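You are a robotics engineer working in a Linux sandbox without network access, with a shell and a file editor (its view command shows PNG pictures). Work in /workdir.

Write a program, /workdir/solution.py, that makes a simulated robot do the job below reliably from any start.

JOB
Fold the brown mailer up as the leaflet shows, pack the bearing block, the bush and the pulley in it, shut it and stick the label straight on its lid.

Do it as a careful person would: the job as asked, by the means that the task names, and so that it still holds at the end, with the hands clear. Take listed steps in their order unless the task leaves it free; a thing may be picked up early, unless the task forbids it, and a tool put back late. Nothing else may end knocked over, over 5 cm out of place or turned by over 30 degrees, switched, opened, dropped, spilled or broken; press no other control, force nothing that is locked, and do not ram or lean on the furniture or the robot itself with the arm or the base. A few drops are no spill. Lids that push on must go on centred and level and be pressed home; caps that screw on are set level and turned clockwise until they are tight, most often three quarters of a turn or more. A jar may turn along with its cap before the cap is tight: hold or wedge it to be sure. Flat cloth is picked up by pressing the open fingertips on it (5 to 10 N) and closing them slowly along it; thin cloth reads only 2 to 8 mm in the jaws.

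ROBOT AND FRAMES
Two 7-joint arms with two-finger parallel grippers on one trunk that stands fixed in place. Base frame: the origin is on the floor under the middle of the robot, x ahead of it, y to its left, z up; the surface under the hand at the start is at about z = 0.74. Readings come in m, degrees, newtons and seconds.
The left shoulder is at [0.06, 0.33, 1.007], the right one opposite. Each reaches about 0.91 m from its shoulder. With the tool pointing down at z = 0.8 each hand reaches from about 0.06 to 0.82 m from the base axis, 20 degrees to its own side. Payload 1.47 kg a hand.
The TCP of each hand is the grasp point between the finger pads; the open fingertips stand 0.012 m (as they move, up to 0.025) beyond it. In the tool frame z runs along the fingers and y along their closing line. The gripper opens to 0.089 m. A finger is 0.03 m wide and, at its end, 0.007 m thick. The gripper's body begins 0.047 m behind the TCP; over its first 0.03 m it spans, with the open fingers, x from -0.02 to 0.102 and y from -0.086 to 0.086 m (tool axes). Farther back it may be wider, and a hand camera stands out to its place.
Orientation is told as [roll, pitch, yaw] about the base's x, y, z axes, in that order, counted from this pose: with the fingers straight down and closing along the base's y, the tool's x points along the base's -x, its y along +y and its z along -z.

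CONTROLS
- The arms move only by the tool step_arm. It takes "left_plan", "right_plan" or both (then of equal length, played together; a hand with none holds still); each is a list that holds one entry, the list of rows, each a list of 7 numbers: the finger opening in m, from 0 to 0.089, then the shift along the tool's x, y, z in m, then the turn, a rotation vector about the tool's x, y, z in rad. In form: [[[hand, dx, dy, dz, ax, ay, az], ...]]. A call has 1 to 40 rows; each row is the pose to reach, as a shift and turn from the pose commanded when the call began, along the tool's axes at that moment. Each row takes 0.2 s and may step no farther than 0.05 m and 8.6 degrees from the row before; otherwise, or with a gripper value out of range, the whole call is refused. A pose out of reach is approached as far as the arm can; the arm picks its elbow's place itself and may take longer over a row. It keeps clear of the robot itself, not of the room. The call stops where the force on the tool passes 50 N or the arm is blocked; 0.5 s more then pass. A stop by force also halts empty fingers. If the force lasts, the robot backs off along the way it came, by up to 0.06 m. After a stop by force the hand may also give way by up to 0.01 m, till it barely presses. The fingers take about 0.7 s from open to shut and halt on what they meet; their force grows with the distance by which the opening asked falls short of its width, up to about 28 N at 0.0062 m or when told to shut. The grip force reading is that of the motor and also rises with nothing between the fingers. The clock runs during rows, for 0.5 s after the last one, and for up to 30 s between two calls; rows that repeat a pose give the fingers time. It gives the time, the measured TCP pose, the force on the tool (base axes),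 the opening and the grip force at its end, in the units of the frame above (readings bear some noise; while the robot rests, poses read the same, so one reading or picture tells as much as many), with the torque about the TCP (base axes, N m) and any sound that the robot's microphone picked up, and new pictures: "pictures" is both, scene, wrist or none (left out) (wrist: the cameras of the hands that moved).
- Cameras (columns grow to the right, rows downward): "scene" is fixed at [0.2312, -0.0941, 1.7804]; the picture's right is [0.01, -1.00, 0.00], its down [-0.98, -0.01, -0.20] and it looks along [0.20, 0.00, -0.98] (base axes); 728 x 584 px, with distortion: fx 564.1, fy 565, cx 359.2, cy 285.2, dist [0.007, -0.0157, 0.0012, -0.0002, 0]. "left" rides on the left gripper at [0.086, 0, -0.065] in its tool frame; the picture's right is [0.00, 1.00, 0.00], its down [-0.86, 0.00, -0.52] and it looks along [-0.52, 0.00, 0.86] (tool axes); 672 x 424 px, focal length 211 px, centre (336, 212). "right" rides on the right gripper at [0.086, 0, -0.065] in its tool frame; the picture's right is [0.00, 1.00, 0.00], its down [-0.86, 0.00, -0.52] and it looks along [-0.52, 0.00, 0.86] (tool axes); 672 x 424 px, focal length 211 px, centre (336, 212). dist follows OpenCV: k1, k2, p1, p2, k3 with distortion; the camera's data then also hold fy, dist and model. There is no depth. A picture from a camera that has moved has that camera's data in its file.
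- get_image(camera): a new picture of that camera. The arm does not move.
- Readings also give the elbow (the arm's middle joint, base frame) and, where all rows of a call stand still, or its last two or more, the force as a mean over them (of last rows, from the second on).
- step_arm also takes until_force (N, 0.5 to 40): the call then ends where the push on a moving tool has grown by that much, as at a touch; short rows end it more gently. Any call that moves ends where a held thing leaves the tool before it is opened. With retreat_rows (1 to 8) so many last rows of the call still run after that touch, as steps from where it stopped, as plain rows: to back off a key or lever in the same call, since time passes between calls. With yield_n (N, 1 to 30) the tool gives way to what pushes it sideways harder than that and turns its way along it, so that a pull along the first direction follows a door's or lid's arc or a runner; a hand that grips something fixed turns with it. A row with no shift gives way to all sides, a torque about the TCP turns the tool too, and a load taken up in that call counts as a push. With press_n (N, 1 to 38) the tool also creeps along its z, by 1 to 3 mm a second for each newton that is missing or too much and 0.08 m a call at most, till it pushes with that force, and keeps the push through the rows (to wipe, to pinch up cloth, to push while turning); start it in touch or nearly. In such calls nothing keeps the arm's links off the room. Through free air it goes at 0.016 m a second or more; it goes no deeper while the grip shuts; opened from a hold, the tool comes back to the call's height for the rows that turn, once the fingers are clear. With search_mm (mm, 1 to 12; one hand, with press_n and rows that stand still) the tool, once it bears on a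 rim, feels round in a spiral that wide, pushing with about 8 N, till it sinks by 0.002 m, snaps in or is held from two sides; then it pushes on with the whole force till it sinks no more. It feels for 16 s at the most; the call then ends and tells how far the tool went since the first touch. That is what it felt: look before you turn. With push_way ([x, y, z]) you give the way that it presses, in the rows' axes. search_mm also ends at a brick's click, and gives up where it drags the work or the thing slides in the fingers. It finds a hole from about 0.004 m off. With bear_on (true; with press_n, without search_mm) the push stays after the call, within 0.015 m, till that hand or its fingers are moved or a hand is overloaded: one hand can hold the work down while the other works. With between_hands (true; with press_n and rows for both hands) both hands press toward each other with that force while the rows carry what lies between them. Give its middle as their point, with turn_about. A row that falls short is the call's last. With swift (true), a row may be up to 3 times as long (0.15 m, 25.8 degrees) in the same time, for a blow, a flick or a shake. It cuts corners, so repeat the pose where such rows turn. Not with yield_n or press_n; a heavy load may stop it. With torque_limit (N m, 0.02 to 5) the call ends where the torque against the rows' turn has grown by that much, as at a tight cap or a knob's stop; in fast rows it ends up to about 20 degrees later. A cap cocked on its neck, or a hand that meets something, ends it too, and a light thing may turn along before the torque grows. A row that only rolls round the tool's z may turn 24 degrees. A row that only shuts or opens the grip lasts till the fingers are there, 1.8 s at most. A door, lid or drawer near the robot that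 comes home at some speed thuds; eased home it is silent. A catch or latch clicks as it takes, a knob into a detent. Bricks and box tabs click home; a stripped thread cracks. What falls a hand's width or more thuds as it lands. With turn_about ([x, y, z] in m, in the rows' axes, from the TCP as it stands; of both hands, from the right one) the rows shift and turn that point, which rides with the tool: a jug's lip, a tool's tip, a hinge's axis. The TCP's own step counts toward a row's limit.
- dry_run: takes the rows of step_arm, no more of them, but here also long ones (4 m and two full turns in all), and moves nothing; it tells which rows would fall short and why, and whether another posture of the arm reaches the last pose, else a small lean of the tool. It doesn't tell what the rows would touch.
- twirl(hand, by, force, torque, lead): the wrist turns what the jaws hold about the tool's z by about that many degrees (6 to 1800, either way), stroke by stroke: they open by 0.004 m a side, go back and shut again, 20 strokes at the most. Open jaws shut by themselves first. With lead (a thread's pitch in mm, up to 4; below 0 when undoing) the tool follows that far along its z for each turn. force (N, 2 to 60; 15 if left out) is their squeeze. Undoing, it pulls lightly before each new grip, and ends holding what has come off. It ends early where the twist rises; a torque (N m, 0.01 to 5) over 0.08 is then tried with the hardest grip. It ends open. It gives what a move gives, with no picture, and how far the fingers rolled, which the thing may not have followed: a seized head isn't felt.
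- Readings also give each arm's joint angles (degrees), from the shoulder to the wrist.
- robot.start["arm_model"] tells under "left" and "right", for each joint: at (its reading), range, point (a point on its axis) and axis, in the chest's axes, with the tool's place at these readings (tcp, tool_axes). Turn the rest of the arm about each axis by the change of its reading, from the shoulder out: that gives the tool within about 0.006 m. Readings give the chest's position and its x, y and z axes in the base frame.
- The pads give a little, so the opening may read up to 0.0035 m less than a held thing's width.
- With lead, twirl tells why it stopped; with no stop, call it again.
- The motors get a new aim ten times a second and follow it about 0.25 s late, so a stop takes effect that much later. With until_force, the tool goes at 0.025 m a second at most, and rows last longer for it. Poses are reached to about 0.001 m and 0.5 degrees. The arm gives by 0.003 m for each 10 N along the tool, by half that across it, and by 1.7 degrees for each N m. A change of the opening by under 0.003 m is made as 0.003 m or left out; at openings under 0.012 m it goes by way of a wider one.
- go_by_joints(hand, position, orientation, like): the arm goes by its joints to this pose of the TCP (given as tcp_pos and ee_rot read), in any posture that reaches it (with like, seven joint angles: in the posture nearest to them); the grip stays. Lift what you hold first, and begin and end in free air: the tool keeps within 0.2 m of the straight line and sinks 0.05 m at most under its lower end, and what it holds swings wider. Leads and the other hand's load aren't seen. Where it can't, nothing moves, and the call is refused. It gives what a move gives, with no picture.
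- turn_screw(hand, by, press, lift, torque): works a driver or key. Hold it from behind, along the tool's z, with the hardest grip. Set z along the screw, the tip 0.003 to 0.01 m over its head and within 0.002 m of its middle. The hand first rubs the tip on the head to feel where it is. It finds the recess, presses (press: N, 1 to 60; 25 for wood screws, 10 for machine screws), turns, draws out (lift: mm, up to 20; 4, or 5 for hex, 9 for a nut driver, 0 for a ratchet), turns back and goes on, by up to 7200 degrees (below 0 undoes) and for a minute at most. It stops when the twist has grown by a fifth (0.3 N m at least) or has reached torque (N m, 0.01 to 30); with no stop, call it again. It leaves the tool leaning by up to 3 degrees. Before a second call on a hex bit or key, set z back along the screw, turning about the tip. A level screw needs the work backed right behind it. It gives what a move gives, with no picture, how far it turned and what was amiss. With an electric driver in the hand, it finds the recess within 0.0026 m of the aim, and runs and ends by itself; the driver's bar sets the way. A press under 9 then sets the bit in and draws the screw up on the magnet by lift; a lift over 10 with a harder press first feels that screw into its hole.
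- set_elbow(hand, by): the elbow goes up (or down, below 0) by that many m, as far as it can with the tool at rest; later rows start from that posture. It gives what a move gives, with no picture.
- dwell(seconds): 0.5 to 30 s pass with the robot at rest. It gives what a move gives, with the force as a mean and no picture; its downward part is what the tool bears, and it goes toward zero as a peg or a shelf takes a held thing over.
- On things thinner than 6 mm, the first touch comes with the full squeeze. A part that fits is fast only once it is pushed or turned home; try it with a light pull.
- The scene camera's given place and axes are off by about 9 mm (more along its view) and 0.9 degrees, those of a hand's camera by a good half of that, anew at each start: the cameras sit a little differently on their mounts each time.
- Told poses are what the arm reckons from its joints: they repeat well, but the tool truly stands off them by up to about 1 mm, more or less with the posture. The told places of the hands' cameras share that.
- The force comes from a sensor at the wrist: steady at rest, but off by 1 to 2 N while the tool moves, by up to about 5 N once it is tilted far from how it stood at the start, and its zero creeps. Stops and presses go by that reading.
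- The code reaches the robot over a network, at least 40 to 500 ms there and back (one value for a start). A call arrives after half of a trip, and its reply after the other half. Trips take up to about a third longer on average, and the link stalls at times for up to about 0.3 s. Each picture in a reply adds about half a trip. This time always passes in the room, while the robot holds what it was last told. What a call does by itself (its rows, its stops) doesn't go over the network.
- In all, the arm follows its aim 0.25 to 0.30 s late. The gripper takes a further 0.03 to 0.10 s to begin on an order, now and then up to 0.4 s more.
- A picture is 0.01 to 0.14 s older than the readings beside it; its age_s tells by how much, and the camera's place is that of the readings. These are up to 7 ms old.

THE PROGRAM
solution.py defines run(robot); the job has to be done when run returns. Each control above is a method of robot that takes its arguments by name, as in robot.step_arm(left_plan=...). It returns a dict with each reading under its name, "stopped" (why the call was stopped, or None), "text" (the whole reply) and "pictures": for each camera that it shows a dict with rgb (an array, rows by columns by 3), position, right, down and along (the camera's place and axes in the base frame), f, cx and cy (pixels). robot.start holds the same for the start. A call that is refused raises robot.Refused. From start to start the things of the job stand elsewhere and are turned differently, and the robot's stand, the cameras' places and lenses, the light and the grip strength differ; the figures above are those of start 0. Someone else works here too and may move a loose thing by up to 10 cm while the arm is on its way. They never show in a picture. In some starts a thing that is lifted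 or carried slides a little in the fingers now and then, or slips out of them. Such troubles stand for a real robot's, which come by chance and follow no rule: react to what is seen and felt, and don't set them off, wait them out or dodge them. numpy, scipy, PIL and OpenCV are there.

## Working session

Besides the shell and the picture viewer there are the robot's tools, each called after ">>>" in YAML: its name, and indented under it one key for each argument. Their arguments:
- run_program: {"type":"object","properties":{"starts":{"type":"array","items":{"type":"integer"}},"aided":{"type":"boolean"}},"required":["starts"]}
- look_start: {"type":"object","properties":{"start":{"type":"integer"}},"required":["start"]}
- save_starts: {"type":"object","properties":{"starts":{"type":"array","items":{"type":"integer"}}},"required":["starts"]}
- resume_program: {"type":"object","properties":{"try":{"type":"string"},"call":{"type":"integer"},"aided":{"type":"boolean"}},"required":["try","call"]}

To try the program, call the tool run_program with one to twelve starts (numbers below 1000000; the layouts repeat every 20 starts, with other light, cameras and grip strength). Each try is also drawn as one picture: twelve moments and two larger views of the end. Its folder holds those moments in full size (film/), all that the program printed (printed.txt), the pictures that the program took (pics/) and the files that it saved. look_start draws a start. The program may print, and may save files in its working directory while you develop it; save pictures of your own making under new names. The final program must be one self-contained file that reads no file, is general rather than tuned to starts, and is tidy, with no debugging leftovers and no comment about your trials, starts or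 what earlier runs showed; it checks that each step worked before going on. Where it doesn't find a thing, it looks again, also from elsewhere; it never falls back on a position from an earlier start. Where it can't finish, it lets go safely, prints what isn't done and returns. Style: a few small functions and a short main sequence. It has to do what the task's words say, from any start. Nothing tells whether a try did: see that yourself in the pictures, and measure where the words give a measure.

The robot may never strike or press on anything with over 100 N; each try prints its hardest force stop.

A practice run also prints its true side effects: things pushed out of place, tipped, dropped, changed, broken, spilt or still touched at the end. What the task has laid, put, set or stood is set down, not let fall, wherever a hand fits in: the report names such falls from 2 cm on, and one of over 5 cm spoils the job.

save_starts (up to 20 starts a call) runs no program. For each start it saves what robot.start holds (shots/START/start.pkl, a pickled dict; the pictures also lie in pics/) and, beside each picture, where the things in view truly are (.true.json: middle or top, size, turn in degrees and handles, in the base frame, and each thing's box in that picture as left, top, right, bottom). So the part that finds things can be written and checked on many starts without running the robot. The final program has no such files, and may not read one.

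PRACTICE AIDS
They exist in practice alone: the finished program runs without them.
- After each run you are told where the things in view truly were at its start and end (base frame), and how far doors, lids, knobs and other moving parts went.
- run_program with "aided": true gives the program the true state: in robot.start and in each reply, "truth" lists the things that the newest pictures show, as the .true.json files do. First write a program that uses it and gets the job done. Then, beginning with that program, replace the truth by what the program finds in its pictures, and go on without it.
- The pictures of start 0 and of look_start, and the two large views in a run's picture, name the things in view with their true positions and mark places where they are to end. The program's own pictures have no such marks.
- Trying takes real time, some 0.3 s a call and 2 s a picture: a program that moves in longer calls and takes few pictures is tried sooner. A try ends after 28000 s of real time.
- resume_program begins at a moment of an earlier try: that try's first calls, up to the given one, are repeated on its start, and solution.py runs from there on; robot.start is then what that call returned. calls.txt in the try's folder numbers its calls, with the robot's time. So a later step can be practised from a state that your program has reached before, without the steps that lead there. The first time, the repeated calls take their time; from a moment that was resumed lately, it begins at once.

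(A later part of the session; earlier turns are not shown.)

```bash
cd /workdir && wc -l src/*.py dev/*.py && cat src/a_head.py src/b_motion.py
```

```text
    45 src/a_head.py
   237 src/b_motion.py
   292 src/c_see.py
   181 src/d_place.py
   256 src/e_fold.py
   124 src/f_pack.py
    85 src/g_lid.py
    80 src/h_label.py
    28 src/i_main.py
    25 dev/e1.py
    15 dev/e10.py
    34 dev/e2.py
    25 dev/e3.py
    19 dev/e4.py
    37 dev/e5.py
    26 dev/e5b.py
    18 dev/e6.py
    23 dev/e7.py
    39 dev/e8.py
    36 dev/e9.py
    17 dev/gripview.py
   139 dev/hook.py
    39 dev/kin.py
    71 dev/lib0.py
    56 dev/lid.py
    38 dev/m1.py
    16 dev/m2.py
    12 dev/m3.py
    16 dev/m4.py
    27 dev/pack.py
    12 dev/rectlib.py
    57 dev/side.py
    33 dev/trace.py
    29 dev/x1.py
    10 dev/x2.py
     4 dev/x3.py
    23 dev/x4.py
    16 dev/x5.py
    18 dev/x6.py
    12 dev/x6h.py
     8 dev/x7.py
  2278 total
"""Fold a cardboard mailer, pack three parts in it, shut it and label it.

Lengths are in mm and angles in degrees. The mailer's frame has its origin on the table under the
middle of the base panel, x along the box and y toward the lid. A stance is seven numbers: the
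place of the fingertips, the turn of the hand, its lean along x and y, and the finger opening.
"""
import re
from contextlib import suppress
from itertools import takewhile

import cv2
import numpy as np
from scipy.optimize import least_squares
from scipy.spatial.transform import Rotation

TABLE = 740.0
REACH = 695.0  # of a wrist from its shoulder
OUTWARD, AHEAD, INWARD = 0.0, -90.0, -180.0  # where the hand's camera stands out
DOWN = np.diag([-1.0, 1.0, -1.0])


class Trouble(Exception):
    """A step did not work."""


def vec(*values):
    return np.array(values, float)


def heading(angle):
    return vec(np.cos(np.radians(angle)), np.sin(np.radians(angle)))


def rotation(axis, angle):
    return cv2.Rodrigues(np.radians(angle) * np.asarray(axis, float))[0]


def turned(xy, angle):
    return np.asarray(xy, float) @ rotation((0, 0, 1), angle)[:2, :2].T


def wrap(angle, period=360.0):
    return (angle + period / 2) % period - period / 2


# ---------------------------------------------------------------- moving the arms

def tip_length(opening):
    """How far the fingertips stand beyond the TCP."""
    return np.sqrt(55.0 ** 2 - (opening / 2 - 8.9) ** 2) - 29.77


def tool_pose(stance):
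    """TCP and tool axes of a stance in the base frame."""
    axes = rotation((-stance[5], stance[4], 0), 1) @ rotation((0, 0, 1), stance[3]) @ DOWN
    return stance[:3] - axes[:, 2] * tip_length(stance[6]), axes


def natural_joints(side, stance):
    """Joint angles of an unswung posture that comes near a stance."""
    tcp, axes = tool_pose(stance)
    wrist = tcp - 250 * axes[:, 2] - vec(60, -330 * side, 0)
    bearing = np.degrees(np.arctan2(wrist[1], wrist[0]))
    return [side * bearing, 0, 0, 115, 0, 65, np.clip(side * (bearing - stance[3]) - 180, -170, 170)]


def row_count(change, step):
    """How many rows a change of stance takes."""
    lean = np.hypot(*change[4:6])
    shift = np.linalg.norm(change[:3]) + 0.45 * lean + 0.3 * abs(change[6])
    only_rolls = np.abs(np.delete(change, 3)).max() < 1e-6
    return int(max(shift / step, np.hypot(change[3], lean) / (23 if only_rolls else 8.2)) - 1e-6) + 1


class Hand:
    def __init__(self, rig, name):
        self.rig, self.name = rig, name
        self.side = 1 if name == 'right' else -1
        self.shoulder = vec(60, -330 * self.side)
        turn = -self.side * (rig.reply[name + '_joint angles'][6] + 180)
        self.stance = vec(0, 0, 0, turn, 0, 0, np.clip(self.opening(), 0, 89))
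        self.zero, self.mount, self.white = np.zeros(3), np.zeros(6), None
        self.resync()

    def measured(self):
        reply = self.rig.reply
        axes = Rotation.from_euler('xyz', reply[self.name + '_ee_rot'], degrees=True).as_matrix() @ DOWN
        back = -axes[:, 2]
        lean = back[:2] / np.sinc(np.arccos(min(back[2], 1)) / np.pi) * 180 / np.pi
        flat = rotation((lean[1], -lean[0], 0), 1) @ axes @ DOWN
        turn = self.stance[3] + wrap(np.degrees(np.arctan2(flat[1, 0], flat[0, 0])) - self.stance[3])
        tip = 1000 * vec(*reply[self.name + '_tcp_pos']) - back * tip_length(self.stance[6])
        return np.r_[tip, turn, lean, self.stance[6]]

    def resync(self):
        self.stance = self.measured()

    def force(self):
        reply = self.rig.reply
        return vec(*reply.get(self.name + '_mean force', reply[self.name + '_force'])) - self.zero

    def opening(self):
        return 1000 * self.rig.reply[self.name + '_opening']

    def holds(self):
        return self.opening() > self.stance[6] + 3

    def solids(self):
        """The corners of generous shapes round each finger and round the gripper's body."""
        tcp, axes = tool_pose(self.stance)
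        pad, tip = self.opening() / 2, tip_length(self.opening())
        finger = vec(*[(x, y, z) for x in (-22, 22) for y, z in ((pad - 6, tip + 6), (pad + 14, tip + 6), (pad / 2 - 6, -55), (pad + 60, -55))])
        body = np.mgrid[-45:46:90, -55:56:110, -400:-39:360].reshape(3, -1).T
        return tcp + vec(finger, finger * (1, -1, 1), body) @ axes.T

    def shifted(self, x=0, y=0, z=0, opening=None):
        stance = self.stance + vec(x, y, z, 0, 0, 0, 0)
        stance[6] = stance[6] if opening is None else opening
        return stance

    def rows(self, ways, step=45.0):
        """Rows along stances; a way is a stance, or a stance with the longest step toward it."""
        rows, last = [], self.stance
        for way in ways:
            goal, longest = way if isinstance(way, tuple) else (way, step)
            rows += list(np.linspace(last, goal, row_count(goal - last, longest) + 1)[1:])
            last = goal
        return rows

    def go(self, *ways, step=45.0, rest=0, **options):
        rows = self.rows(ways, step)
        return self.rig.play({self: rows + [(rows or [self.stance])[-1]] * rest}, **options)

    def jump(self, stance):
        """Go by the joints, which also brings the arm back to an unswung posture."""
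        tcp, axes = tool_pose(np.r_[stance[:6], self.stance[6]])
        self.rig.order(
            self.rig.robot.go_by_joints, hand=self.name, position=(tcp / 1000).tolist(),
            orientation=Rotation.from_matrix(axes @ DOWN).as_euler('xyz', degrees=True).tolist(),
            like=[float(q) for q in natural_joints(self.side, stance)])
        self.stance = np.r_[stance[:6], self.stance[6]]

    def give(self, force):
        """How far the arm yields to a force on the fingertips."""
        reach = self.stance[:2] - self.shoulder
        axes = rotation((0, 0, 1), np.degrees(np.arctan2(reach[1], reach[0])))
        far = np.linalg.norm(reach) / 500
        return axes @ vec((0.68, 0, 0.36 * far), (0, 0.7 * far ** 2, 0), (0.36 * far, 0, 0.68 * far)) @ axes.T @ force

    def tare(self):
        self.zero = self.zero + self.force()

    def bear(self, force, within):
        """Lean on what the fingertips touch until it pushes back with this force."""
        touch = self.stance[:3]
        for _ in range(4):
            missing = force - self.force()
            if np.linalg.norm(missing) < within:
                return
            self.go(self.shifted(*-self.give(missing)), step=4, rest=2)
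            if np.linalg.norm(self.measured()[:3] - touch) > 9:
                raise Trouble('the fingertips found no hold')

    def pushing(self, stance, down):
        """The stance to ask for so that the fingertips press down there with this force."""
        return stance - np.r_[self.give(vec(0, 0, down)), 0, 0, 0, 0]

    def back_off(self):
        """Take the load off, let go and draw the fingers back along their length."""
        touch = np.r_[self.measured()[:3], self.stance[3:]]
        touch[6] = max(touch[6], 18 * (self.opening() > 1.5))
        back = -tool_pose(touch)[1][:, 2]
        way = np.clip((TABLE + 100 - touch[2]) / max(back[2], 0.1), 0, 110)
        self.go((touch, 10), touch + np.r_[way * back, 0, 0, 0, 0], step=30)

    def astray(self):
        """Whether the elbow has wandered far from its natural place, or the tool from its stance."""
        return abs(self.rig.reply[self.name + '_joint angles'][2]) > 50 or np.abs(self.measured() - self.stance).max() > 1.5


class Rig:
    def __init__(self, robot):
        self.robot, self.reply, self.clicks = robot, robot.start, 0
        self.hands = self.left, self.right = Hand(self, 'left'), Hand(self, 'right')

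    def other(self, hand):
        return self.left if hand is self.right else self.right

    def order(self, control, **arguments):
        try:
            self.reply = control(**arguments)
        except self.robot.Refused as refusal:
            raise Trouble(f'a move was refused: {refusal}')

    def together(self, *ways, **options):
        """Move both hands in step; a way is their stances, or these with the longest step toward them."""
        plans = {hand: [hand.stance] for hand in self.hands}
        for way in ways + ways[-1:]:
            stances, step = way if isinstance(way, tuple) else (way, 45)
            count = max(row_count(stances[hand] - plans[hand][-1], step) for hand in self.hands)
            for hand, rows in plans.items():
                rows += list(np.linspace(rows[-1], stances[hand], count + 1)[1:])
        return self.play({hand: rows[1:] for hand, rows in plans.items()}, **options)

    def play(self, plans, **options):
        """Play rows for one hand or both. Tells whether the call ended at a touch."""
        length = max(len(rows) for rows in plans.values())
        plans = {hand: rows + (rows or [hand.stance])[-1:] * (length - len(rows)) for hand, rows in plans.items()}
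        done = 0
        while done < length:
            call = {}
            for hand, rows in plans.items():
                tcp, axes = tool_pose(hand.stance)
                call[hand.name + '_plan'] = [[
                    [row[6] / 1000, *(axes.T @ (pose[0] - tcp) / 1000), *Rotation.from_matrix(axes.T @ pose[1]).as_rotvec()]
                    for row, pose in ((row, tool_pose(row)) for row in rows[done:done + 40])]]
            call = {key: np.array(plan).tolist() for key, plan in call.items()}
            self.order(self.robot.step_arm, **call, **options)
            self.clicks += ' '.join(re.findall('heard:.*', self.reply['text'])).count('click')
            stopped = self.reply['stopped'] or ''
            short = 'out of reach' in self.reply['text']
            found = re.search(r'row (\d+)', self.reply['text']) if stopped or short else None
            done = done + int(found.group(1)) if found else min(done + 40, length)
            for hand, rows in plans.items():
                hand.stance = rows[done - 1].copy()
            if 'held thing left' in stopped:  # a stop also takes the load off the idle hand
                plans = {hand: plans.get(hand, [hand.stance] * length) for hand in self.hands}
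            for hand in self.hands if stopped else plans if short else ():
                hand.resync()
            if short:
                raise Trouble('a pose is out of reach')
            if 'held thing left' in stopped:
                done -= 1
            elif stopped and 'until_force' in options and 'limit' not in stopped:
                return True
            elif stopped:
                raise Trouble('the arm was stopped: ' + stopped)
        return False


class Frame:
    """A place and a turn on the table. For a hand, x counts toward that hand's own side."""

    def __init__(self, *pose):
        self.pose = vec(*pose)

    @property
    def origin(self):
        return self.pose[:2]

    @property
    def yaw(self):
        return self.pose[2]

    def local(self, xy):
        return turned(xy - self.origin, -self.yaw)

    def point(self, x, y, z=0.0):
        return np.r_[self.origin + turned((x, y), self.yaw), TABLE + z]

    def direction(self, hand, x, y):
        return np.r_[turned((-hand.side * x, y), self.yaw), 0]

    def stance(self, hand, x, y, z, turn, lean=(0, 0), opening=0):
        """The stance whose lowest fingertip corner is at height z; far out, the hand leans to get there."""
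        stance = np.r_[self.point(-hand.side * x, y, z), wrap(self.yaw - 90) - hand.side * (270 + turn),
                       self.direction(hand, *lean)[:2], opening]
        reach = stance[:2] + 4.3 * stance[4:6] - hand.shoulder
        stance[4:6] -= reach * max(0.0, 1 - REACH / np.linalg.norm(reach)) / 4.3
        stance[2] += np.abs(tool_pose(stance)[1][2, :2]) @ (15, 7 + opening / 2)
        return stance

    def centred(self, hand, x, y, z, *rest):
        """The stance with the point between the fingertips at height z."""
        stance = self.stance(hand, x, y, z, *rest)
        stance[2] = TABLE + z
        return stance

    def padded(self, hand, x, z, opening, lean, finger):
        """The stance with the tip of the outer (1) or inner (-1) finger's pad at x and z."""
        x, z = vec(x, z) - finger * opening / 2 * heading(-lean)
        return self.centred(hand, x, 0, z, AHEAD, (lean, 0), opening)
```

```bash
cd /workdir && cat src/e_fold.py
```

```text
# ---------------------------------------------------------------- standing the front and back walls and their ears

def hold(hand, box, x, y, turn, lean, opening, force, brace=(0, 0), worked=()):
    """Press the card down at a place, braced against the other hand's push."""
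    hand.go(*[box.stance(hand, x, y, z, turn, lean, opening) for z in (110, 14)], rest=2)
    hand.tare()
    hand.go(box.stance(hand, x, y, 2.5, turn, lean, opening), step=6)
    hand.bear(box.direction(hand, *brace) + vec(0, 0, force), 4)
    confirm(box, hand.rig.other(hand), worked=worked)


def lever(hand, box, stance, outward, force, angle, follow=1.0, step=49):
    """Lift a flap by the friction of the fingertips on its edge; stance(lift, out, up) follows that edge."""
    def push(lift):
        return force * (heading(lift)[0] * box.direction(hand, *outward) + vec(0, 0, heading(lift)[1]))

    hand.go(stance(0, 7, 90), stance(0, 7, 10), rest=2)
    hand.tare()
    hand.go((stance(0, 7, 0), 6), (stance(0, 0, 0), 2.5))
    hand.bear(push(0) + vec(0, 0, 1.8), 0.12 * force + 0.4)
    offset = hand.stance[:3] - stance(0, 0, 0)[:3] + hand.give(push(0))
    hand.go(*[stance(lift, 0, 0) + np.r_[offset - hand.give(push(follow * lift)), 0, 0, 0, 0]
              for lift in np.linspace(0, angle, int(angle / 10.5) + 2)[1:]], step=step)
    hand.go(stance(angle, 4, 4), stance(angle, 18, 10))


def pry(hand, box, crease, force, angle):
    """Lift the front edge of the blank about a crease, so that the crease keeps a first bend."""
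    def stance(lift, out, up):
        reach, z = (117 + crease) * heading(lift)
        return box.stance(hand, 32, crease - reach - 7 - out, z + up - 0.7, OUTWARD)

    hand.go(box.stance(hand, 120, -130, 130, OUTWARD))
    lever(hand, box, stance, (0, -1), force, angle)
    hand.go(box.stance(hand, 150, -110, 190, OUTWARD), hover(hand, box), rest=2)


def swing(length, angle):
    """Fingertip place (outward from the crease, height) that holds a wall at an angle."""
    cos, sin = heading(angle)
    if angle <= 90:
        return length * cos + 1.5 * sin + 13, max(2.0, length * sin - np.interp(angle, (45, 80), (30, 15)))
    proud = 1.5 + max(0.0, 6 * sin + 9 * cos)
    return (length - 15) * cos + proud * sin + 7, 1.5 + (length - 15) * sin - proud * cos


def sweep(hand, box, way, x, length, start, end, lean):
    """Swing the front (way -1) or back wall (way 1) up and far over, and let it come back."""
    def stance(angle, out=0.0, up=0.0):
        reach, z = swing(length, angle)
        return box.stance(hand, x, way * (54 + reach + out), z + up, OUTWARD, lean)

    back = 0.6 * (end - 15) - 5
    hand.go(box.stance(hand, 210, way * (54 + swing(length, start)[0]), 150, OUTWARD),
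            stance(start, 15, 70), stance(start, 15, 12), (stance(start, 8), 10),
            *[(stance(angle), 30) for angle in np.linspace(start, end, int((end - start) / 10) + 2)], rest=2)
    hand.go(*[stance(angle) for angle in np.linspace(end, back, int((end - back) / 12) + 2)[1:]],
            stance(back, 15), stance(back, 15, 40), box.stance(hand, 220, way * 90, 170, OUTWARD), step=35)


def fold_ear(hand, box, way):
    """Swing the ear of the front (way -1) or back wall (way 1) in, on the hand's own side."""
    def stance(angle, out=0.0, aside=0.0, up=0.0):
        cos, sin = heading(angle)
        y = 62 - 36 * sin + 8 * np.clip(2 * cos, -1, 1) + out
        return box.stance(hand, 109 + 36 * cos + aside, way * y, 9 + 3 * sin + up, OUTWARD, (30, 0))

    hand.go(stance(0, 0, 55, 100), stance(0, 28, 15, 75), stance(0, 28, 15, 10), stance(0, 28),
            *[stance(angle) for angle in np.linspace(0, 150, 8)], step=25, rest=2)
    hand.go(stance(110), stance(80), stance(80, 0, 70, 50), step=30)


def stand_walls(rig, box):
    worker, holder = rig.left, rig.right

    def stand_front():
        if box[BACK] < 8:
            hold(holder, box, -15, 90, OUTWARD, (8, 6), 16, 30, (0, 3))
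            pry(worker, box, 54, 8, 72)
            box.bent([BACK], 20)
            holder.back_off()
        hold(holder, box, -8, 30, OUTWARD, (8, 5), 10, 35, (0, 7), [BACK])
        if box[BACK] < 8:
            raise Trouble('the back wall kept no bend')
        if box[FRONT] < 15:
            pry(worker, box, -54, 15, 68)
            box.bent([FRONT], 25)
            confirm(box, worker, worked=[FRONT])
        if box[FRONT] >= 15:
            sweep(worker, box, -1, 72, 63, 20, 145, (12, 0))
            box.bent([FRONT], 66)

    def stand_back_wall():
        hold(holder, box, 185, 0, OUTWARD, (8, 0), 40, 25, worked=[BACK])
        sweep(worker, box, 1, 110, 158, 16, 150, (10, 0))
        box.bent([BACK], 66)

    insist(rig, box, 'stand the front wall', stand_front, [BACK, FRONT], lambda: box[FRONT] >= 52)
    insist(rig, box, 'stand the back wall', stand_back_wall, [BACK], lambda: box[BACK] >= 52)


def fold_ears(rig, box, hand):
    ears = {-1: ('front ear', hand.side), 1: ('back ear', hand.side)}

    def work():
        hold(rig.other(hand), box, 35, 0, AHEAD, (8, 0), 20, 30)
        for way, ear in ears.items():
            fold_ear(hand, box, way)
            box.bent([ear], 76)

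    insist(rig, box, 'fold the ears in', work, ears.values(), lambda: min(box[ear] for ear in ears.values()) >= 50)


# ---------------------------------------------------------------- rolling the side walls in

def press_ear(hand, box, way):
    """Fold an ear right round to its upright wall, so that it stays off the side flap."""
    def stance(x, y, z=26):
        return box.stance(hand, x, way * y, z, AHEAD, (0, -25 * (way > 0)))

    hand.go(stance(150, 15, 100), stance(150, 20), *[(stance(x, y), 15) for x, y in ((90, 20), (70, 23), (66, 29))], rest=2)
    hand.go(stance(70, 20), stance(70, 15, 100), step=20)


def lift_flap(hand, box):
    """Bend the end of the side flap up, so that a finger fits under it."""
    def stance(lift, out, up):
        reach, z = 64.3 * heading(lift)
        return box.padded(hand, 166 + reach + out, z + up + 0.6, 24, 10, 1)

    hand.go(box.stance(hand, 240, 0, 120, AHEAD, opening=24))
    lever(hand, box, stance, (1, 0), 8, 54, 0.6, 12)
    hand.go(stance(0, 30, 60))


def roll_side(hand, box):
    """Raise the side flap from below, roll its end over the ears and take it between the fingers."""
    def outer(x, z, opening=36, lean=20):
        return box.padded(hand, x, z, opening, lean, 1)

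    def rising(angle, radius=109):
        return outer(*(vec(98.3, 1.5) + radius * heading(angle)))

    def over(angle, opening, lean):
        return outer(*(vec(96.5, 71.3) + 47 * heading(angle)), opening, lean)

    def inner(x, z, lean=0):
        return box.padded(hand, x, z, 102.5 - x, lean, -1)

    hand.go(outer(240, 70), outer(236, 6), rest=1)
    hand.go((rising(2, 125), 5), *[(rising(angle, radius), 10) for angle, radius in ((10, 121), (20, 117), (30, 113), (45, 109))],
            *[(rising(angle), 14) for angle in (55, 65, 75, 85, 95, 108)], rest=2)
    hand.go(over(150, 36, 25), over(175, 36, 30), over(175, 0, 30), outer(52, 76, 0, 0),
            inner(51, 77, -3), inner(50, 55), inner(60, 37), step=10, rest=2)


def raise_side(hand, box):
    """Push a half-rolled side flap upright again and take it between the fingers."""
    def outer(angle, opening=75, lean=45, radius=45):
        return box.padded(hand, *(vec(101, 1.5) + radius * heading(angle)), opening, lean, 1)

    hand.go(outer(45, radius=170), outer(14, radius=125), outer(18, radius=95), rest=1)
    hand.go(*[outer(angle) for angle in (40, 55, 70, 80, 90)], outer(90, 58, 25), outer(90, 51, 0),
            box.padded(hand, 102.5, 37, 42.5, 0, 1), step=10, rest=2)


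def draw_walls(hand, box):
    """Pull the front and back walls upright by their ears on the hand's own side."""
    def stance(x, z, opening, force=0):
        return hand.pushing(box.stance(hand, x, 0, z, OUTWARD, (0, 0), opening), force)

    hand.back_off()
    hand.go(box.stance(hand, 150, 0, 130, AHEAD, opening=20), box.stance(hand, 150, 0, 130, OUTWARD, opening=66),
            stance(103, 110, 72), stance(103, 72, 72), rest=1)
    hand.go(stance(103, 60, 72, 4), stance(103, 56, 66, 8), step=5, rest=2)
    hand.go(stance(102, 53, 48, 10), stance(100, 49, 30, 13), stance(98, 46, 16, 18), step=3, rest=2)


def astride(hand, box, inner, outer, z, force=0, y=18):
    """The stance with a finger on either side of a side wall, leaning away from the lid."""
    return hand.pushing(box.stance(hand, (inner + outer) / 2, y, z, AHEAD, (0, -32), outer - inner), force)


def seat_side(hand, box):
    """Press the top of the side wall flat, and its inner wall home until the tabs click.

    The tabs meet their slots only while the fingers leave the wall a little play, so several gaps are tried.
    """
    def work(*ways, step=6):
        hand.go(*[astride(hand, box, *way) for way in ways], step=step, rest=2)

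    work((64, 101, 30, 0, 12), (70, 101, 19), (78, 101, 18))
    work((78, 101, 13, 15), (68, 105, 10, 22), (66, 105, 9, 25))
    work((67, 103, 14), (72, 101, 18))
    for gap in (9, 10, 8, 9.5, 11, 7):
        pinch = 95 - gap / 2, 95 + gap / 2
        work((86, 104, 17))
        work((*pinch, 16))
        work((*pinch, 12, 8), (*pinch, 10, 24), step=1.5)
        if hand.force()[2] < 12:
            raise Trouble('the side wall is not between the fingers')
        if hand.rig.clicks < 2:
            work((88, 102, 10, 20), (88, 102, 12, 8), (*pinch, 10, 24), step=1.5)
        if hand.rig.clicks >= 2:
            return work((88, 102, 9, 24))
    raise Trouble('the tabs did not click')


def hold_wall(hand, box):
    """Hold the mailer down by its finished side wall."""
    hand.go(box.stance(hand, 150, -10, 130, AHEAD, opening=45),
            *[astride(hand, box, *way) for way in ((70, 115, 90), (78, 108, 24), (92, 98.5, 20))], rest=1)
    hand.go(astride(hand, box, 92, 98.5, 8, 12), step=6, rest=2)
    confirm(box, hand.rig.other(hand))


def close_side(rig, box, hand, first):
    holder = rig.other(hand)
    flaps, ears = side_flaps(hand.side), [('front ear', hand.side), ('back ear', hand.side)]

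    def work():
        if first:
            hold(holder, box, 35, 0, AHEAD, (8, 0), 20, 30)
        else:
            hold_wall(holder, box)
        outer, ridge, inner = box.pose[places(flaps)]
        if outer > 15:
            raise_side(hand, box)
        else:
            for way in () if first else (1, -1):
                press_ear(hand, box, way)
            if outer + ridge + inner < 25:
                lift_flap(hand, box)
            box.bent(flaps, 50)
            roll_side(hand, box)
        try:
            if first:
                draw_walls(holder, box)
            seat_side(hand, box)
        finally:  # a wall that is not locked would spring open and wedge between the fingers
            hand.go(np.r_[hand.measured()[:6], 40] + vec(0, 0, 8, 0, 0, 0, 0), hand.shifted(z=TABLE + 45 - hand.stance[2], opening=89), step=8)
        box.bent(flaps + ears + [FRONT, BACK], 90)

    rig.clicks = 0
    insist(rig, box, 'lock a side wall', work, flaps[:1] + [FRONT, BACK] * first, lambda: rig.clicks >= 2 and box[flaps[0]] > 80)
    box.locked(flaps + ears + [FRONT, BACK] * (not first))


def fold(rig, box):
    stand_walls(rig, box)
    for hand in rig.hands:
        fold_ears(rig, box, hand)
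    close_side(rig, box, rig.left, first=True)
    close_side(rig, box, rig.right, first=False)
```

```bash
cd /workdir && cat src/c_see.py
```

```text
# ---------------------------------------------------------------- seeing

PLAN = np.mgrid[120:900:2.0, -720:780:2.0].transpose(1, 2, 0)  # the places that a plan of the table shows
MOUNT = vec(4, 4, 4, 0.5, 0.5, 0.5)  # how far a camera may sit from its told place and axes


def sample(image, pixels, outside=0.0):
    return cv2.remap(image.astype('f4'), pixels.astype('f4'), None, cv2.INTER_LINEAR, borderValue=outside)


class View:
    """A picture of a hand's camera, with its colours counted against that of the table."""

    def __init__(self, hand, picture):
        self.hand, self.focal, self.centre = hand, picture['f'], vec(picture['cx'], picture['cy'])
        self.position = 1000 * vec(*picture['position'])
        self.axes = vec(picture['right'], picture['down'], picture['along'])
        rgb = picture['rgb'].astype('f4')
        if hand.white is None:
            table = sample(rgb, self.pixels(np.insert(PLAN[140:290, 135:610], 2, TABLE, -1))).reshape(-1, 3)
            hand.white = np.median(table[table[:, 2] >= np.percentile(table[:, 2], 60)], 0)
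        self.light = rgb[..., 2] / hand.white[2]
        red, green, blue = np.log(cv2.GaussianBlur(rgb / hand.white, (0, 0), 0.8) + 0.03).transpose(2, 0, 1)
        warm, yellow = red - green, green - blue
        self.card = (warm > 0.03) & (warm < 0.35) & (warm + yellow > 0.2) & (yellow < 0.5)
        self.dark = (red < np.log(0.52)) & (green < np.log(0.6)) & ~self.card
        self.bare = (np.abs([warm, yellow, warm + yellow]).max(0) < 0.2) & ~self.dark
        self.colours = {'blue': (warm + yellow < -0.8) & (yellow < -0.3), 'red': warm > 0.7,
                        'brass': (yellow > 0.55) & (warm > 0.05) & (warm < 0.5)}
        self.clear = ~self.hidden()

    def hidden(self):
        """The pixels that the robot's own hands take up."""
        fingers = self.cover([finger for hand in self.hand.rig.hands for finger in hand.solids()[:2]])
        bodies = self.cover(self.hand.rig.other(self.hand).solids()[2:])
        bodies[int(1.75 * self.centre[1]):] = 1
        return (fingers & self.dark | bodies) > 0

    def pixels(self, points):
        local = ((points - self.position) @ self.axes.T - self.hand.mount[:3]) @ rotation(self.hand.mount[3:], 1)
        return self.centre + self.focal * local[..., :2] / np.maximum(local[..., 2:], 20)

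    def cover(self, solids):
        """The pixels that convex solids, given by their corners, take up."""
        mask = np.zeros(self.light.shape, 'u1')
        for corners in self.pixels(np.asarray(solids)):
            cv2.fillConvexPoly(mask, cv2.convexHull(np.rint(8 * corners).astype('i4')), 1, shift=3)
        return mask

    def outline(self, solids):
        """Points on the silhouette of solids, as weights of their corners, and its normals there."""
        corners = self.pixels(solids)
        ahead = (solids - self.position) @ self.axes[2] > 30
        weights, normals = [np.zeros((0, *ahead.shape))], [np.zeros((0, 2))]
        for index, points in enumerate(corners):
            hull = cv2.convexHull(points.astype('f4'), returnPoints=False).ravel()
            for a, b in zip(hull, np.roll(hull, -1)):
                along = points[b] - points[a]
                count = int(min(np.linalg.norm(along) / 5, 40) * ahead[index, [a, b]].all())
                if count:
                    weights.append(np.zeros((count, *ahead.shape)))
                    weights[-1][:, index, [a, b]] = np.linspace((1, 0), (0, 1), 2 * count + 1)[1::2]
                    normals.append(np.tile(vec(along[1], -along[0]) / np.linalg.norm(along), (count, 1)))
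        weights, normals = np.concatenate(weights).reshape(-1, ahead.size), np.concatenate(normals)
        if not len(normals):
            return weights, normals
        beside = (weights @ corners.reshape(-1, 2))[:, None] + normals[:, None] * vec(2, 5)[:, None]
        free = sample(self.cover(solids) | ~self.clear, beside, 1).max(1) < 0.5
        return weights[free], normals[free]

    def edges(self, thing, reach):
        """Match the silhouette of a thing with the edges that lie within so many pixels of it."""
        solids = thing.solids()
        weights, normals = self.outline(solids)
        points = weights @ self.pixels(solids).reshape(-1, 2)
        if not len(points):
            return weights, normals, points
        offsets = np.arange(-reach - 2.5, reach + 2.6, 0.5)
        across = points[:, None] + normals[:, None] * offsets[:, None]
        light, inside, outside = (sample(image, across) for image in thing.contrast(self))
        rise = cv2.GaussianBlur(light[:, 6:-4] - light[:, 4:-6], (5, 1), 1)
        rows, best = np.arange(len(rise)), np.argmax(rise * inside[:, :-10] * outside[:, 10:], 1)
        before, peak, after = (rise[rows, np.clip(best + step, 0, rise.shape[1] - 1)] for step in (-1, 0, 1))
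        found = (peak > 0.06) & (peak > np.maximum(before, after)) & (inside[rows, best] * outside[rows, best + 10] > 0.5)
        offset = offsets[best + 5] + 0.25 * (after - before) / np.maximum(2 * peak - before - after, 1e-6)
        return weights[found], normals[found], (points + normals * offset[:, None])[found]


def look(*hands):
    return [View(hand, hand.rig.robot.get_image(camera=hand.name)['pictures'][hand.name]) for hand in hands]


def fit_edges(thing, views, spread, hands=()):
    """Move a thing, and the cameras of these hands, till its silhouette lies on the pictures' edges.

    The spread tells how far each number of its pose may be off. Gives the share of each view's silhouette that fits.
    """
    states = [thing.pose] + [hand.mount for hand in hands]
    expected, spread = np.concatenate([thing.pose] + [0 * MOUNT] * len(hands)), np.concatenate([spread] + [MOUNT] * len(hands))
    free = spread > 0

    def misses(change):
        values = expected.copy()
        values[free] += change * spread[free]
        for state, part in zip(states, np.split(values, np.cumsum([len(state) for state in states]))):
            state[:] = part
        solids = thing.solids()
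        return [((weights @ view.pixels(solids).reshape(-1, 2) - targets) * normals).sum(1)
                for view, (weights, normals, targets) in zip(views, matches)]

    change = (np.concatenate(states) - expected)[free] / spread[free]
    for reach in (8, 6, 4, 2.5):
        matches = [view.edges(thing, reach) for view in views]
        change = least_squares(lambda c: np.concatenate([*misses(c), c]), change, loss='cauchy', f_scale=reach / 4, max_nfev=12).x
    return [(abs(miss) < 1).sum() / max(len(view.outline(thing.solids())[0]), 25) for view, miss in zip(views, misses(change))]


def plan_of(views, z, pick):
    """How many of the views show something at each place of the plan, as a share, at height z."""
    shown, seen = 0, 1e-3
    for view in views:
        pixels = view.pixels(np.insert(PLAN, 2, TABLE + z, -1))
        shown, seen = shown + sample(pick(view) & view.clear, pixels), seen + sample(view.clear, pixels)
    return shown / seen


def find_edge(views):
    """How far ahead the table begins."""
    table = plan_of(views, 0, lambda view: view.bare | view.card)[:200, 260:460]
    return PLAN[np.argmax(np.cumsum(0.4 - table.mean(1))), 0, 0]


def find_part(views, name, z=8.0):
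    """The frame of a part with y along its length, or None."""
    plan = plan_of(views, z, lambda view: view.colours[PARTS[name][0]]) > 0.4
    ground = plan_of(views, z, lambda view: view.bare | view.card)
    found = []
    for contour in cv2.findContours(plan.astype('u1'), cv2.RETR_EXTERNAL, cv2.CHAIN_APPROX_NONE)[0]:
        column, row = contour[:, 0].T
        middle, (width, length), angle = cv2.minAreaRect(PLAN[row, column].astype('f4'))
        around = ground[max(row.min() - 8, 0):row.max() + 8, max(column.min() - 8, 0):column.max() + 8]
        if 12 < min(width, length) and 24 < max(width, length) < 100 and around.mean() > 0.35:
            found.append((width * length, Frame(*middle, 90 + wrap(angle + 90 * (width > length) - 90, 180))))
    return max(found, key=lambda item: item[0])[1] if found else None


# ---------------------------------------------------------------- the mailer and the label

EAR = [(95, 57.5), (145, 57.5), (145, 99), (121, 113.5), (95, 113.5)]
PANELS = {  # what each hangs on, where its crease lies, and its corners where x > 0
    'base': (None, (0, 54), [(98.3, -54), (98.3, 54)]),
    'front wall': ('base', (0, -54), [(95, -54), (95, -117)]),
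    'back wall': ('base', (0, 54), [(95, 54), (95, 117)]),
    'lid': ('back wall', (0, 117), [(87, 117), (87, 221.5)]),
    'tuck': ('lid', (0, 221.5), [(82, 221.5), (82, 259), (76, 273), (62, 279)]),
    'front ear': ('front wall', (95, 0), [(x, -y) for x, y in EAR]),
    'back ear': ('back wall', (95, 0), EAR),
    'outer wall': ('base', (98.3, 0), [(98.3, -55), (161.4, -55), (161.4, 55), (98.3, 55)]),
    'ridge': ('outer wall', (161.4, 0), [(161.4, -55), (168.3, -55), (168.3, 55), (161.4, 55)]),
    'inner wall': ('ridge', (168.3, 0), [(168.3, -51), (229.5, -48), (229.5, 48), (168.3, 51)]),
    'wing': ('lid', (87, 0), [(87, 120), (105, 125), (120, 138), (133, 155), (140, 172), (140, 197), (87, 215)]),
}
FLAPS = [(name, side) for name, panel in PANELS.items() for side in ((1, -1) if panel[1][0] else (0,))]
BASE, FRONT, BACK, LID, TUCK = FLAPS[:5]
ROLL = vec((0, 0, 0), (0, 0, 20), (20, 0, 20), (42, 5, 40), (50, 10, 65), (51, 36, 75), (90, 90, 90))  # stages of a side flap


def side_flaps(side):
    return [(name, side) for name in ('outer wall', 'ridge', 'inner wall')]


def places(flaps):
    """Where the angles of these flaps stand in the mailer's pose."""
    return [3 + FLAPS.index(flap) for flap in flaps]


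def slab(name, side):
    """The corners of a panel of the flat blank, counted from the middle of the card's thickness."""
    corners = vec(*PANELS[name][2])
    corners = corners * (-side, 1) if side else np.r_[corners, corners * (-1, 1)]
    return vec(*[(x, y, z) for x, y in np.resize(corners, (8, 2)) for z in (-1.5, 1.5)])


class Mailer(Frame):
    """Its pose goes on with the angle of each flap; a flap is a panel's name and the side of the hand beside it."""
    slabs = [slab(*flap) for flap in FLAPS]

    def __init__(self, x, y, yaw):
        super().__init__(x, y, yaw, *[0] * len(FLAPS))
        self.loose = set()  # the flaps that are bent but not locked

    def __getitem__(self, flap):
        return self.pose[3 + FLAPS.index(flap)]

    def solids(self):
        placed = {(None, 0): (rotation((0, 0, 1), self.yaw), self.point(0, 0, 1.5))}
        for (name, side), angle in zip(FLAPS, self.pose[3:]):
            parent, (x, y), _ = PANELS[name]
            axes, origin = placed.get((parent, side)) or placed[parent, 0]
            crease = vec(-side * x, y, 0)
            fold = rotation((np.sign(y), side, 0), angle)
            placed[name, side] = axes @ fold, origin + axes @ (crease - fold @ crease)
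        return vec(*[corners @ placed[flap][0].T + placed[flap][1] for flap, corners in zip(FLAPS, self.slabs)])

    def contrast(self, view):
        """What rises from inside the silhouette to outside, what shows inside and what outside."""
        return view.light, view.card | view.dark, view.bare

    def search(self, views, indices, choices):
        """Take the values for these numbers of the pose at which it best covers the card in the views."""
        gains = [np.where(view.card, 1, np.where(view.dark, -0.1, -1)).astype('f4') * view.clear for view in views]
        expected = self.pose[indices]

        def gain(values):
            self.pose[indices] = values
            solids = self.solids()
            covers = [view.cover(solids) for view in views]
            covered = sum(cv2.mean(image, cover)[0] * cv2.countNonZero(cover) for image, cover in zip(gains, covers))
            return covered - 2 * np.abs(values - expected).sum()

        gain(max(choices, key=gain))

    def seek(self, views, span, turn):
        """Search so far round its present place, and then in ever finer steps."""
        for step in (48, 24, 12, 6, 3):
            shifts, turns = (step * np.arange(-count, count + 1) for count in (span // step, 4 * turn // step))
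            self.search(views, [0, 1, 2], [self.pose[:3] + (x, y, a / 4) for x in shifts for y in shifts for a in turns])
            span, turn = step, step / 4

    def scan(self, views, flap):
        """Search for the angle of a flap. With a bent back crease, the blank may rock over onto its lid."""
        angles = range(0, 125, 4)
        if flap == BACK:
            self.search(views, places([BASE, BACK]), [vec(0, a) for a in angles] + [vec(-a, a) for a in angles[2:12]])
        elif flap[0] == 'outer wall':
            self.search(views, places(side_flaps(flap[1])), np.linspace(ROLL[:-1], ROLL[1:], 4).reshape(-1, 3))
        else:
            self.search(views, places([flap]), [vec(a) for a in angles])

    def locate(self, views, worked=(), turn=36):
        """Find it anew, with the angles of the flaps just worked on. Tells whether it is clearly seen."""
        before = self.pose.copy()
        for flap in worked:
            self.scan(views, flap)
        self.seek(views, 144, turn)
        for flap in worked:
            self.scan(views, flap)
        seen = max(fit_edges(self, views, vec(10, 10, 4, *[6 * (flap in self.loose) for flap in FLAPS]))) > 0.25
        if not seen:
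            self.pose[:] = before
        return seen

    def bent(self, flaps, angle):
        """Note the angle at which flaps should now stand."""
        self.loose.update(flaps)
        self.pose[places(flaps)] = angle

    def locked(self, flaps):
        self.bent(flaps, 90)
        self.loose.difference_update(flaps)


class Label(Frame):
    """The label lying level at a height, with y toward its foot."""

    def __init__(self, x, y, yaw, z):
        super().__init__(x, y, yaw)
        self.z = z

    def solids(self):
        return vec([self.point(x, y, self.z) for x in (-45, 45) for y in (-33, 33)])

    def contrast(self, view):
        return -view.light, view.bare, view.card | view.dark


def find_label(views, edge):
    """The label on its feeder, known by the feeder's dark top behind it, or None."""
    dark = (plan_of(views, 75, lambda view: view.dark) * (PLAN[..., 0] > edge + 20))[:, :380].astype('f4')
    found = []
    for yaw in range(40, 141, 4):
        x, y = turned(np.mgrid[-150:151:2, -150:151:2].transpose(1, 2, 0), -yaw).transpose(2, 0, 1)
        label, top = (abs(x) < 45) & (abs(y) < 33), (abs(x) < 60) & (abs(y + 54) < 54)
        around = (abs(x) < 75) & (abs(y + 40) < 85) & ~top & ~label
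        pattern = sum(weight * area / area.sum() for weight, area in ((1, top & ~label), (-0.6, label), (-0.6, around)))
        _, likeness, _, (column, row) = cv2.minMaxLoc(cv2.matchTemplate(dark, pattern.astype('f4'), cv2.TM_CCORR))
        found.append((likeness, *PLAN[row + 75, column + 75], yaw))
    likeness, *pose = max(found)
    label = Label(*pose, 75.5)
    return label if likeness > 0.5 and max(fit_edges(label, views, vec(9, 9, 5))) > 0.3 else None
```

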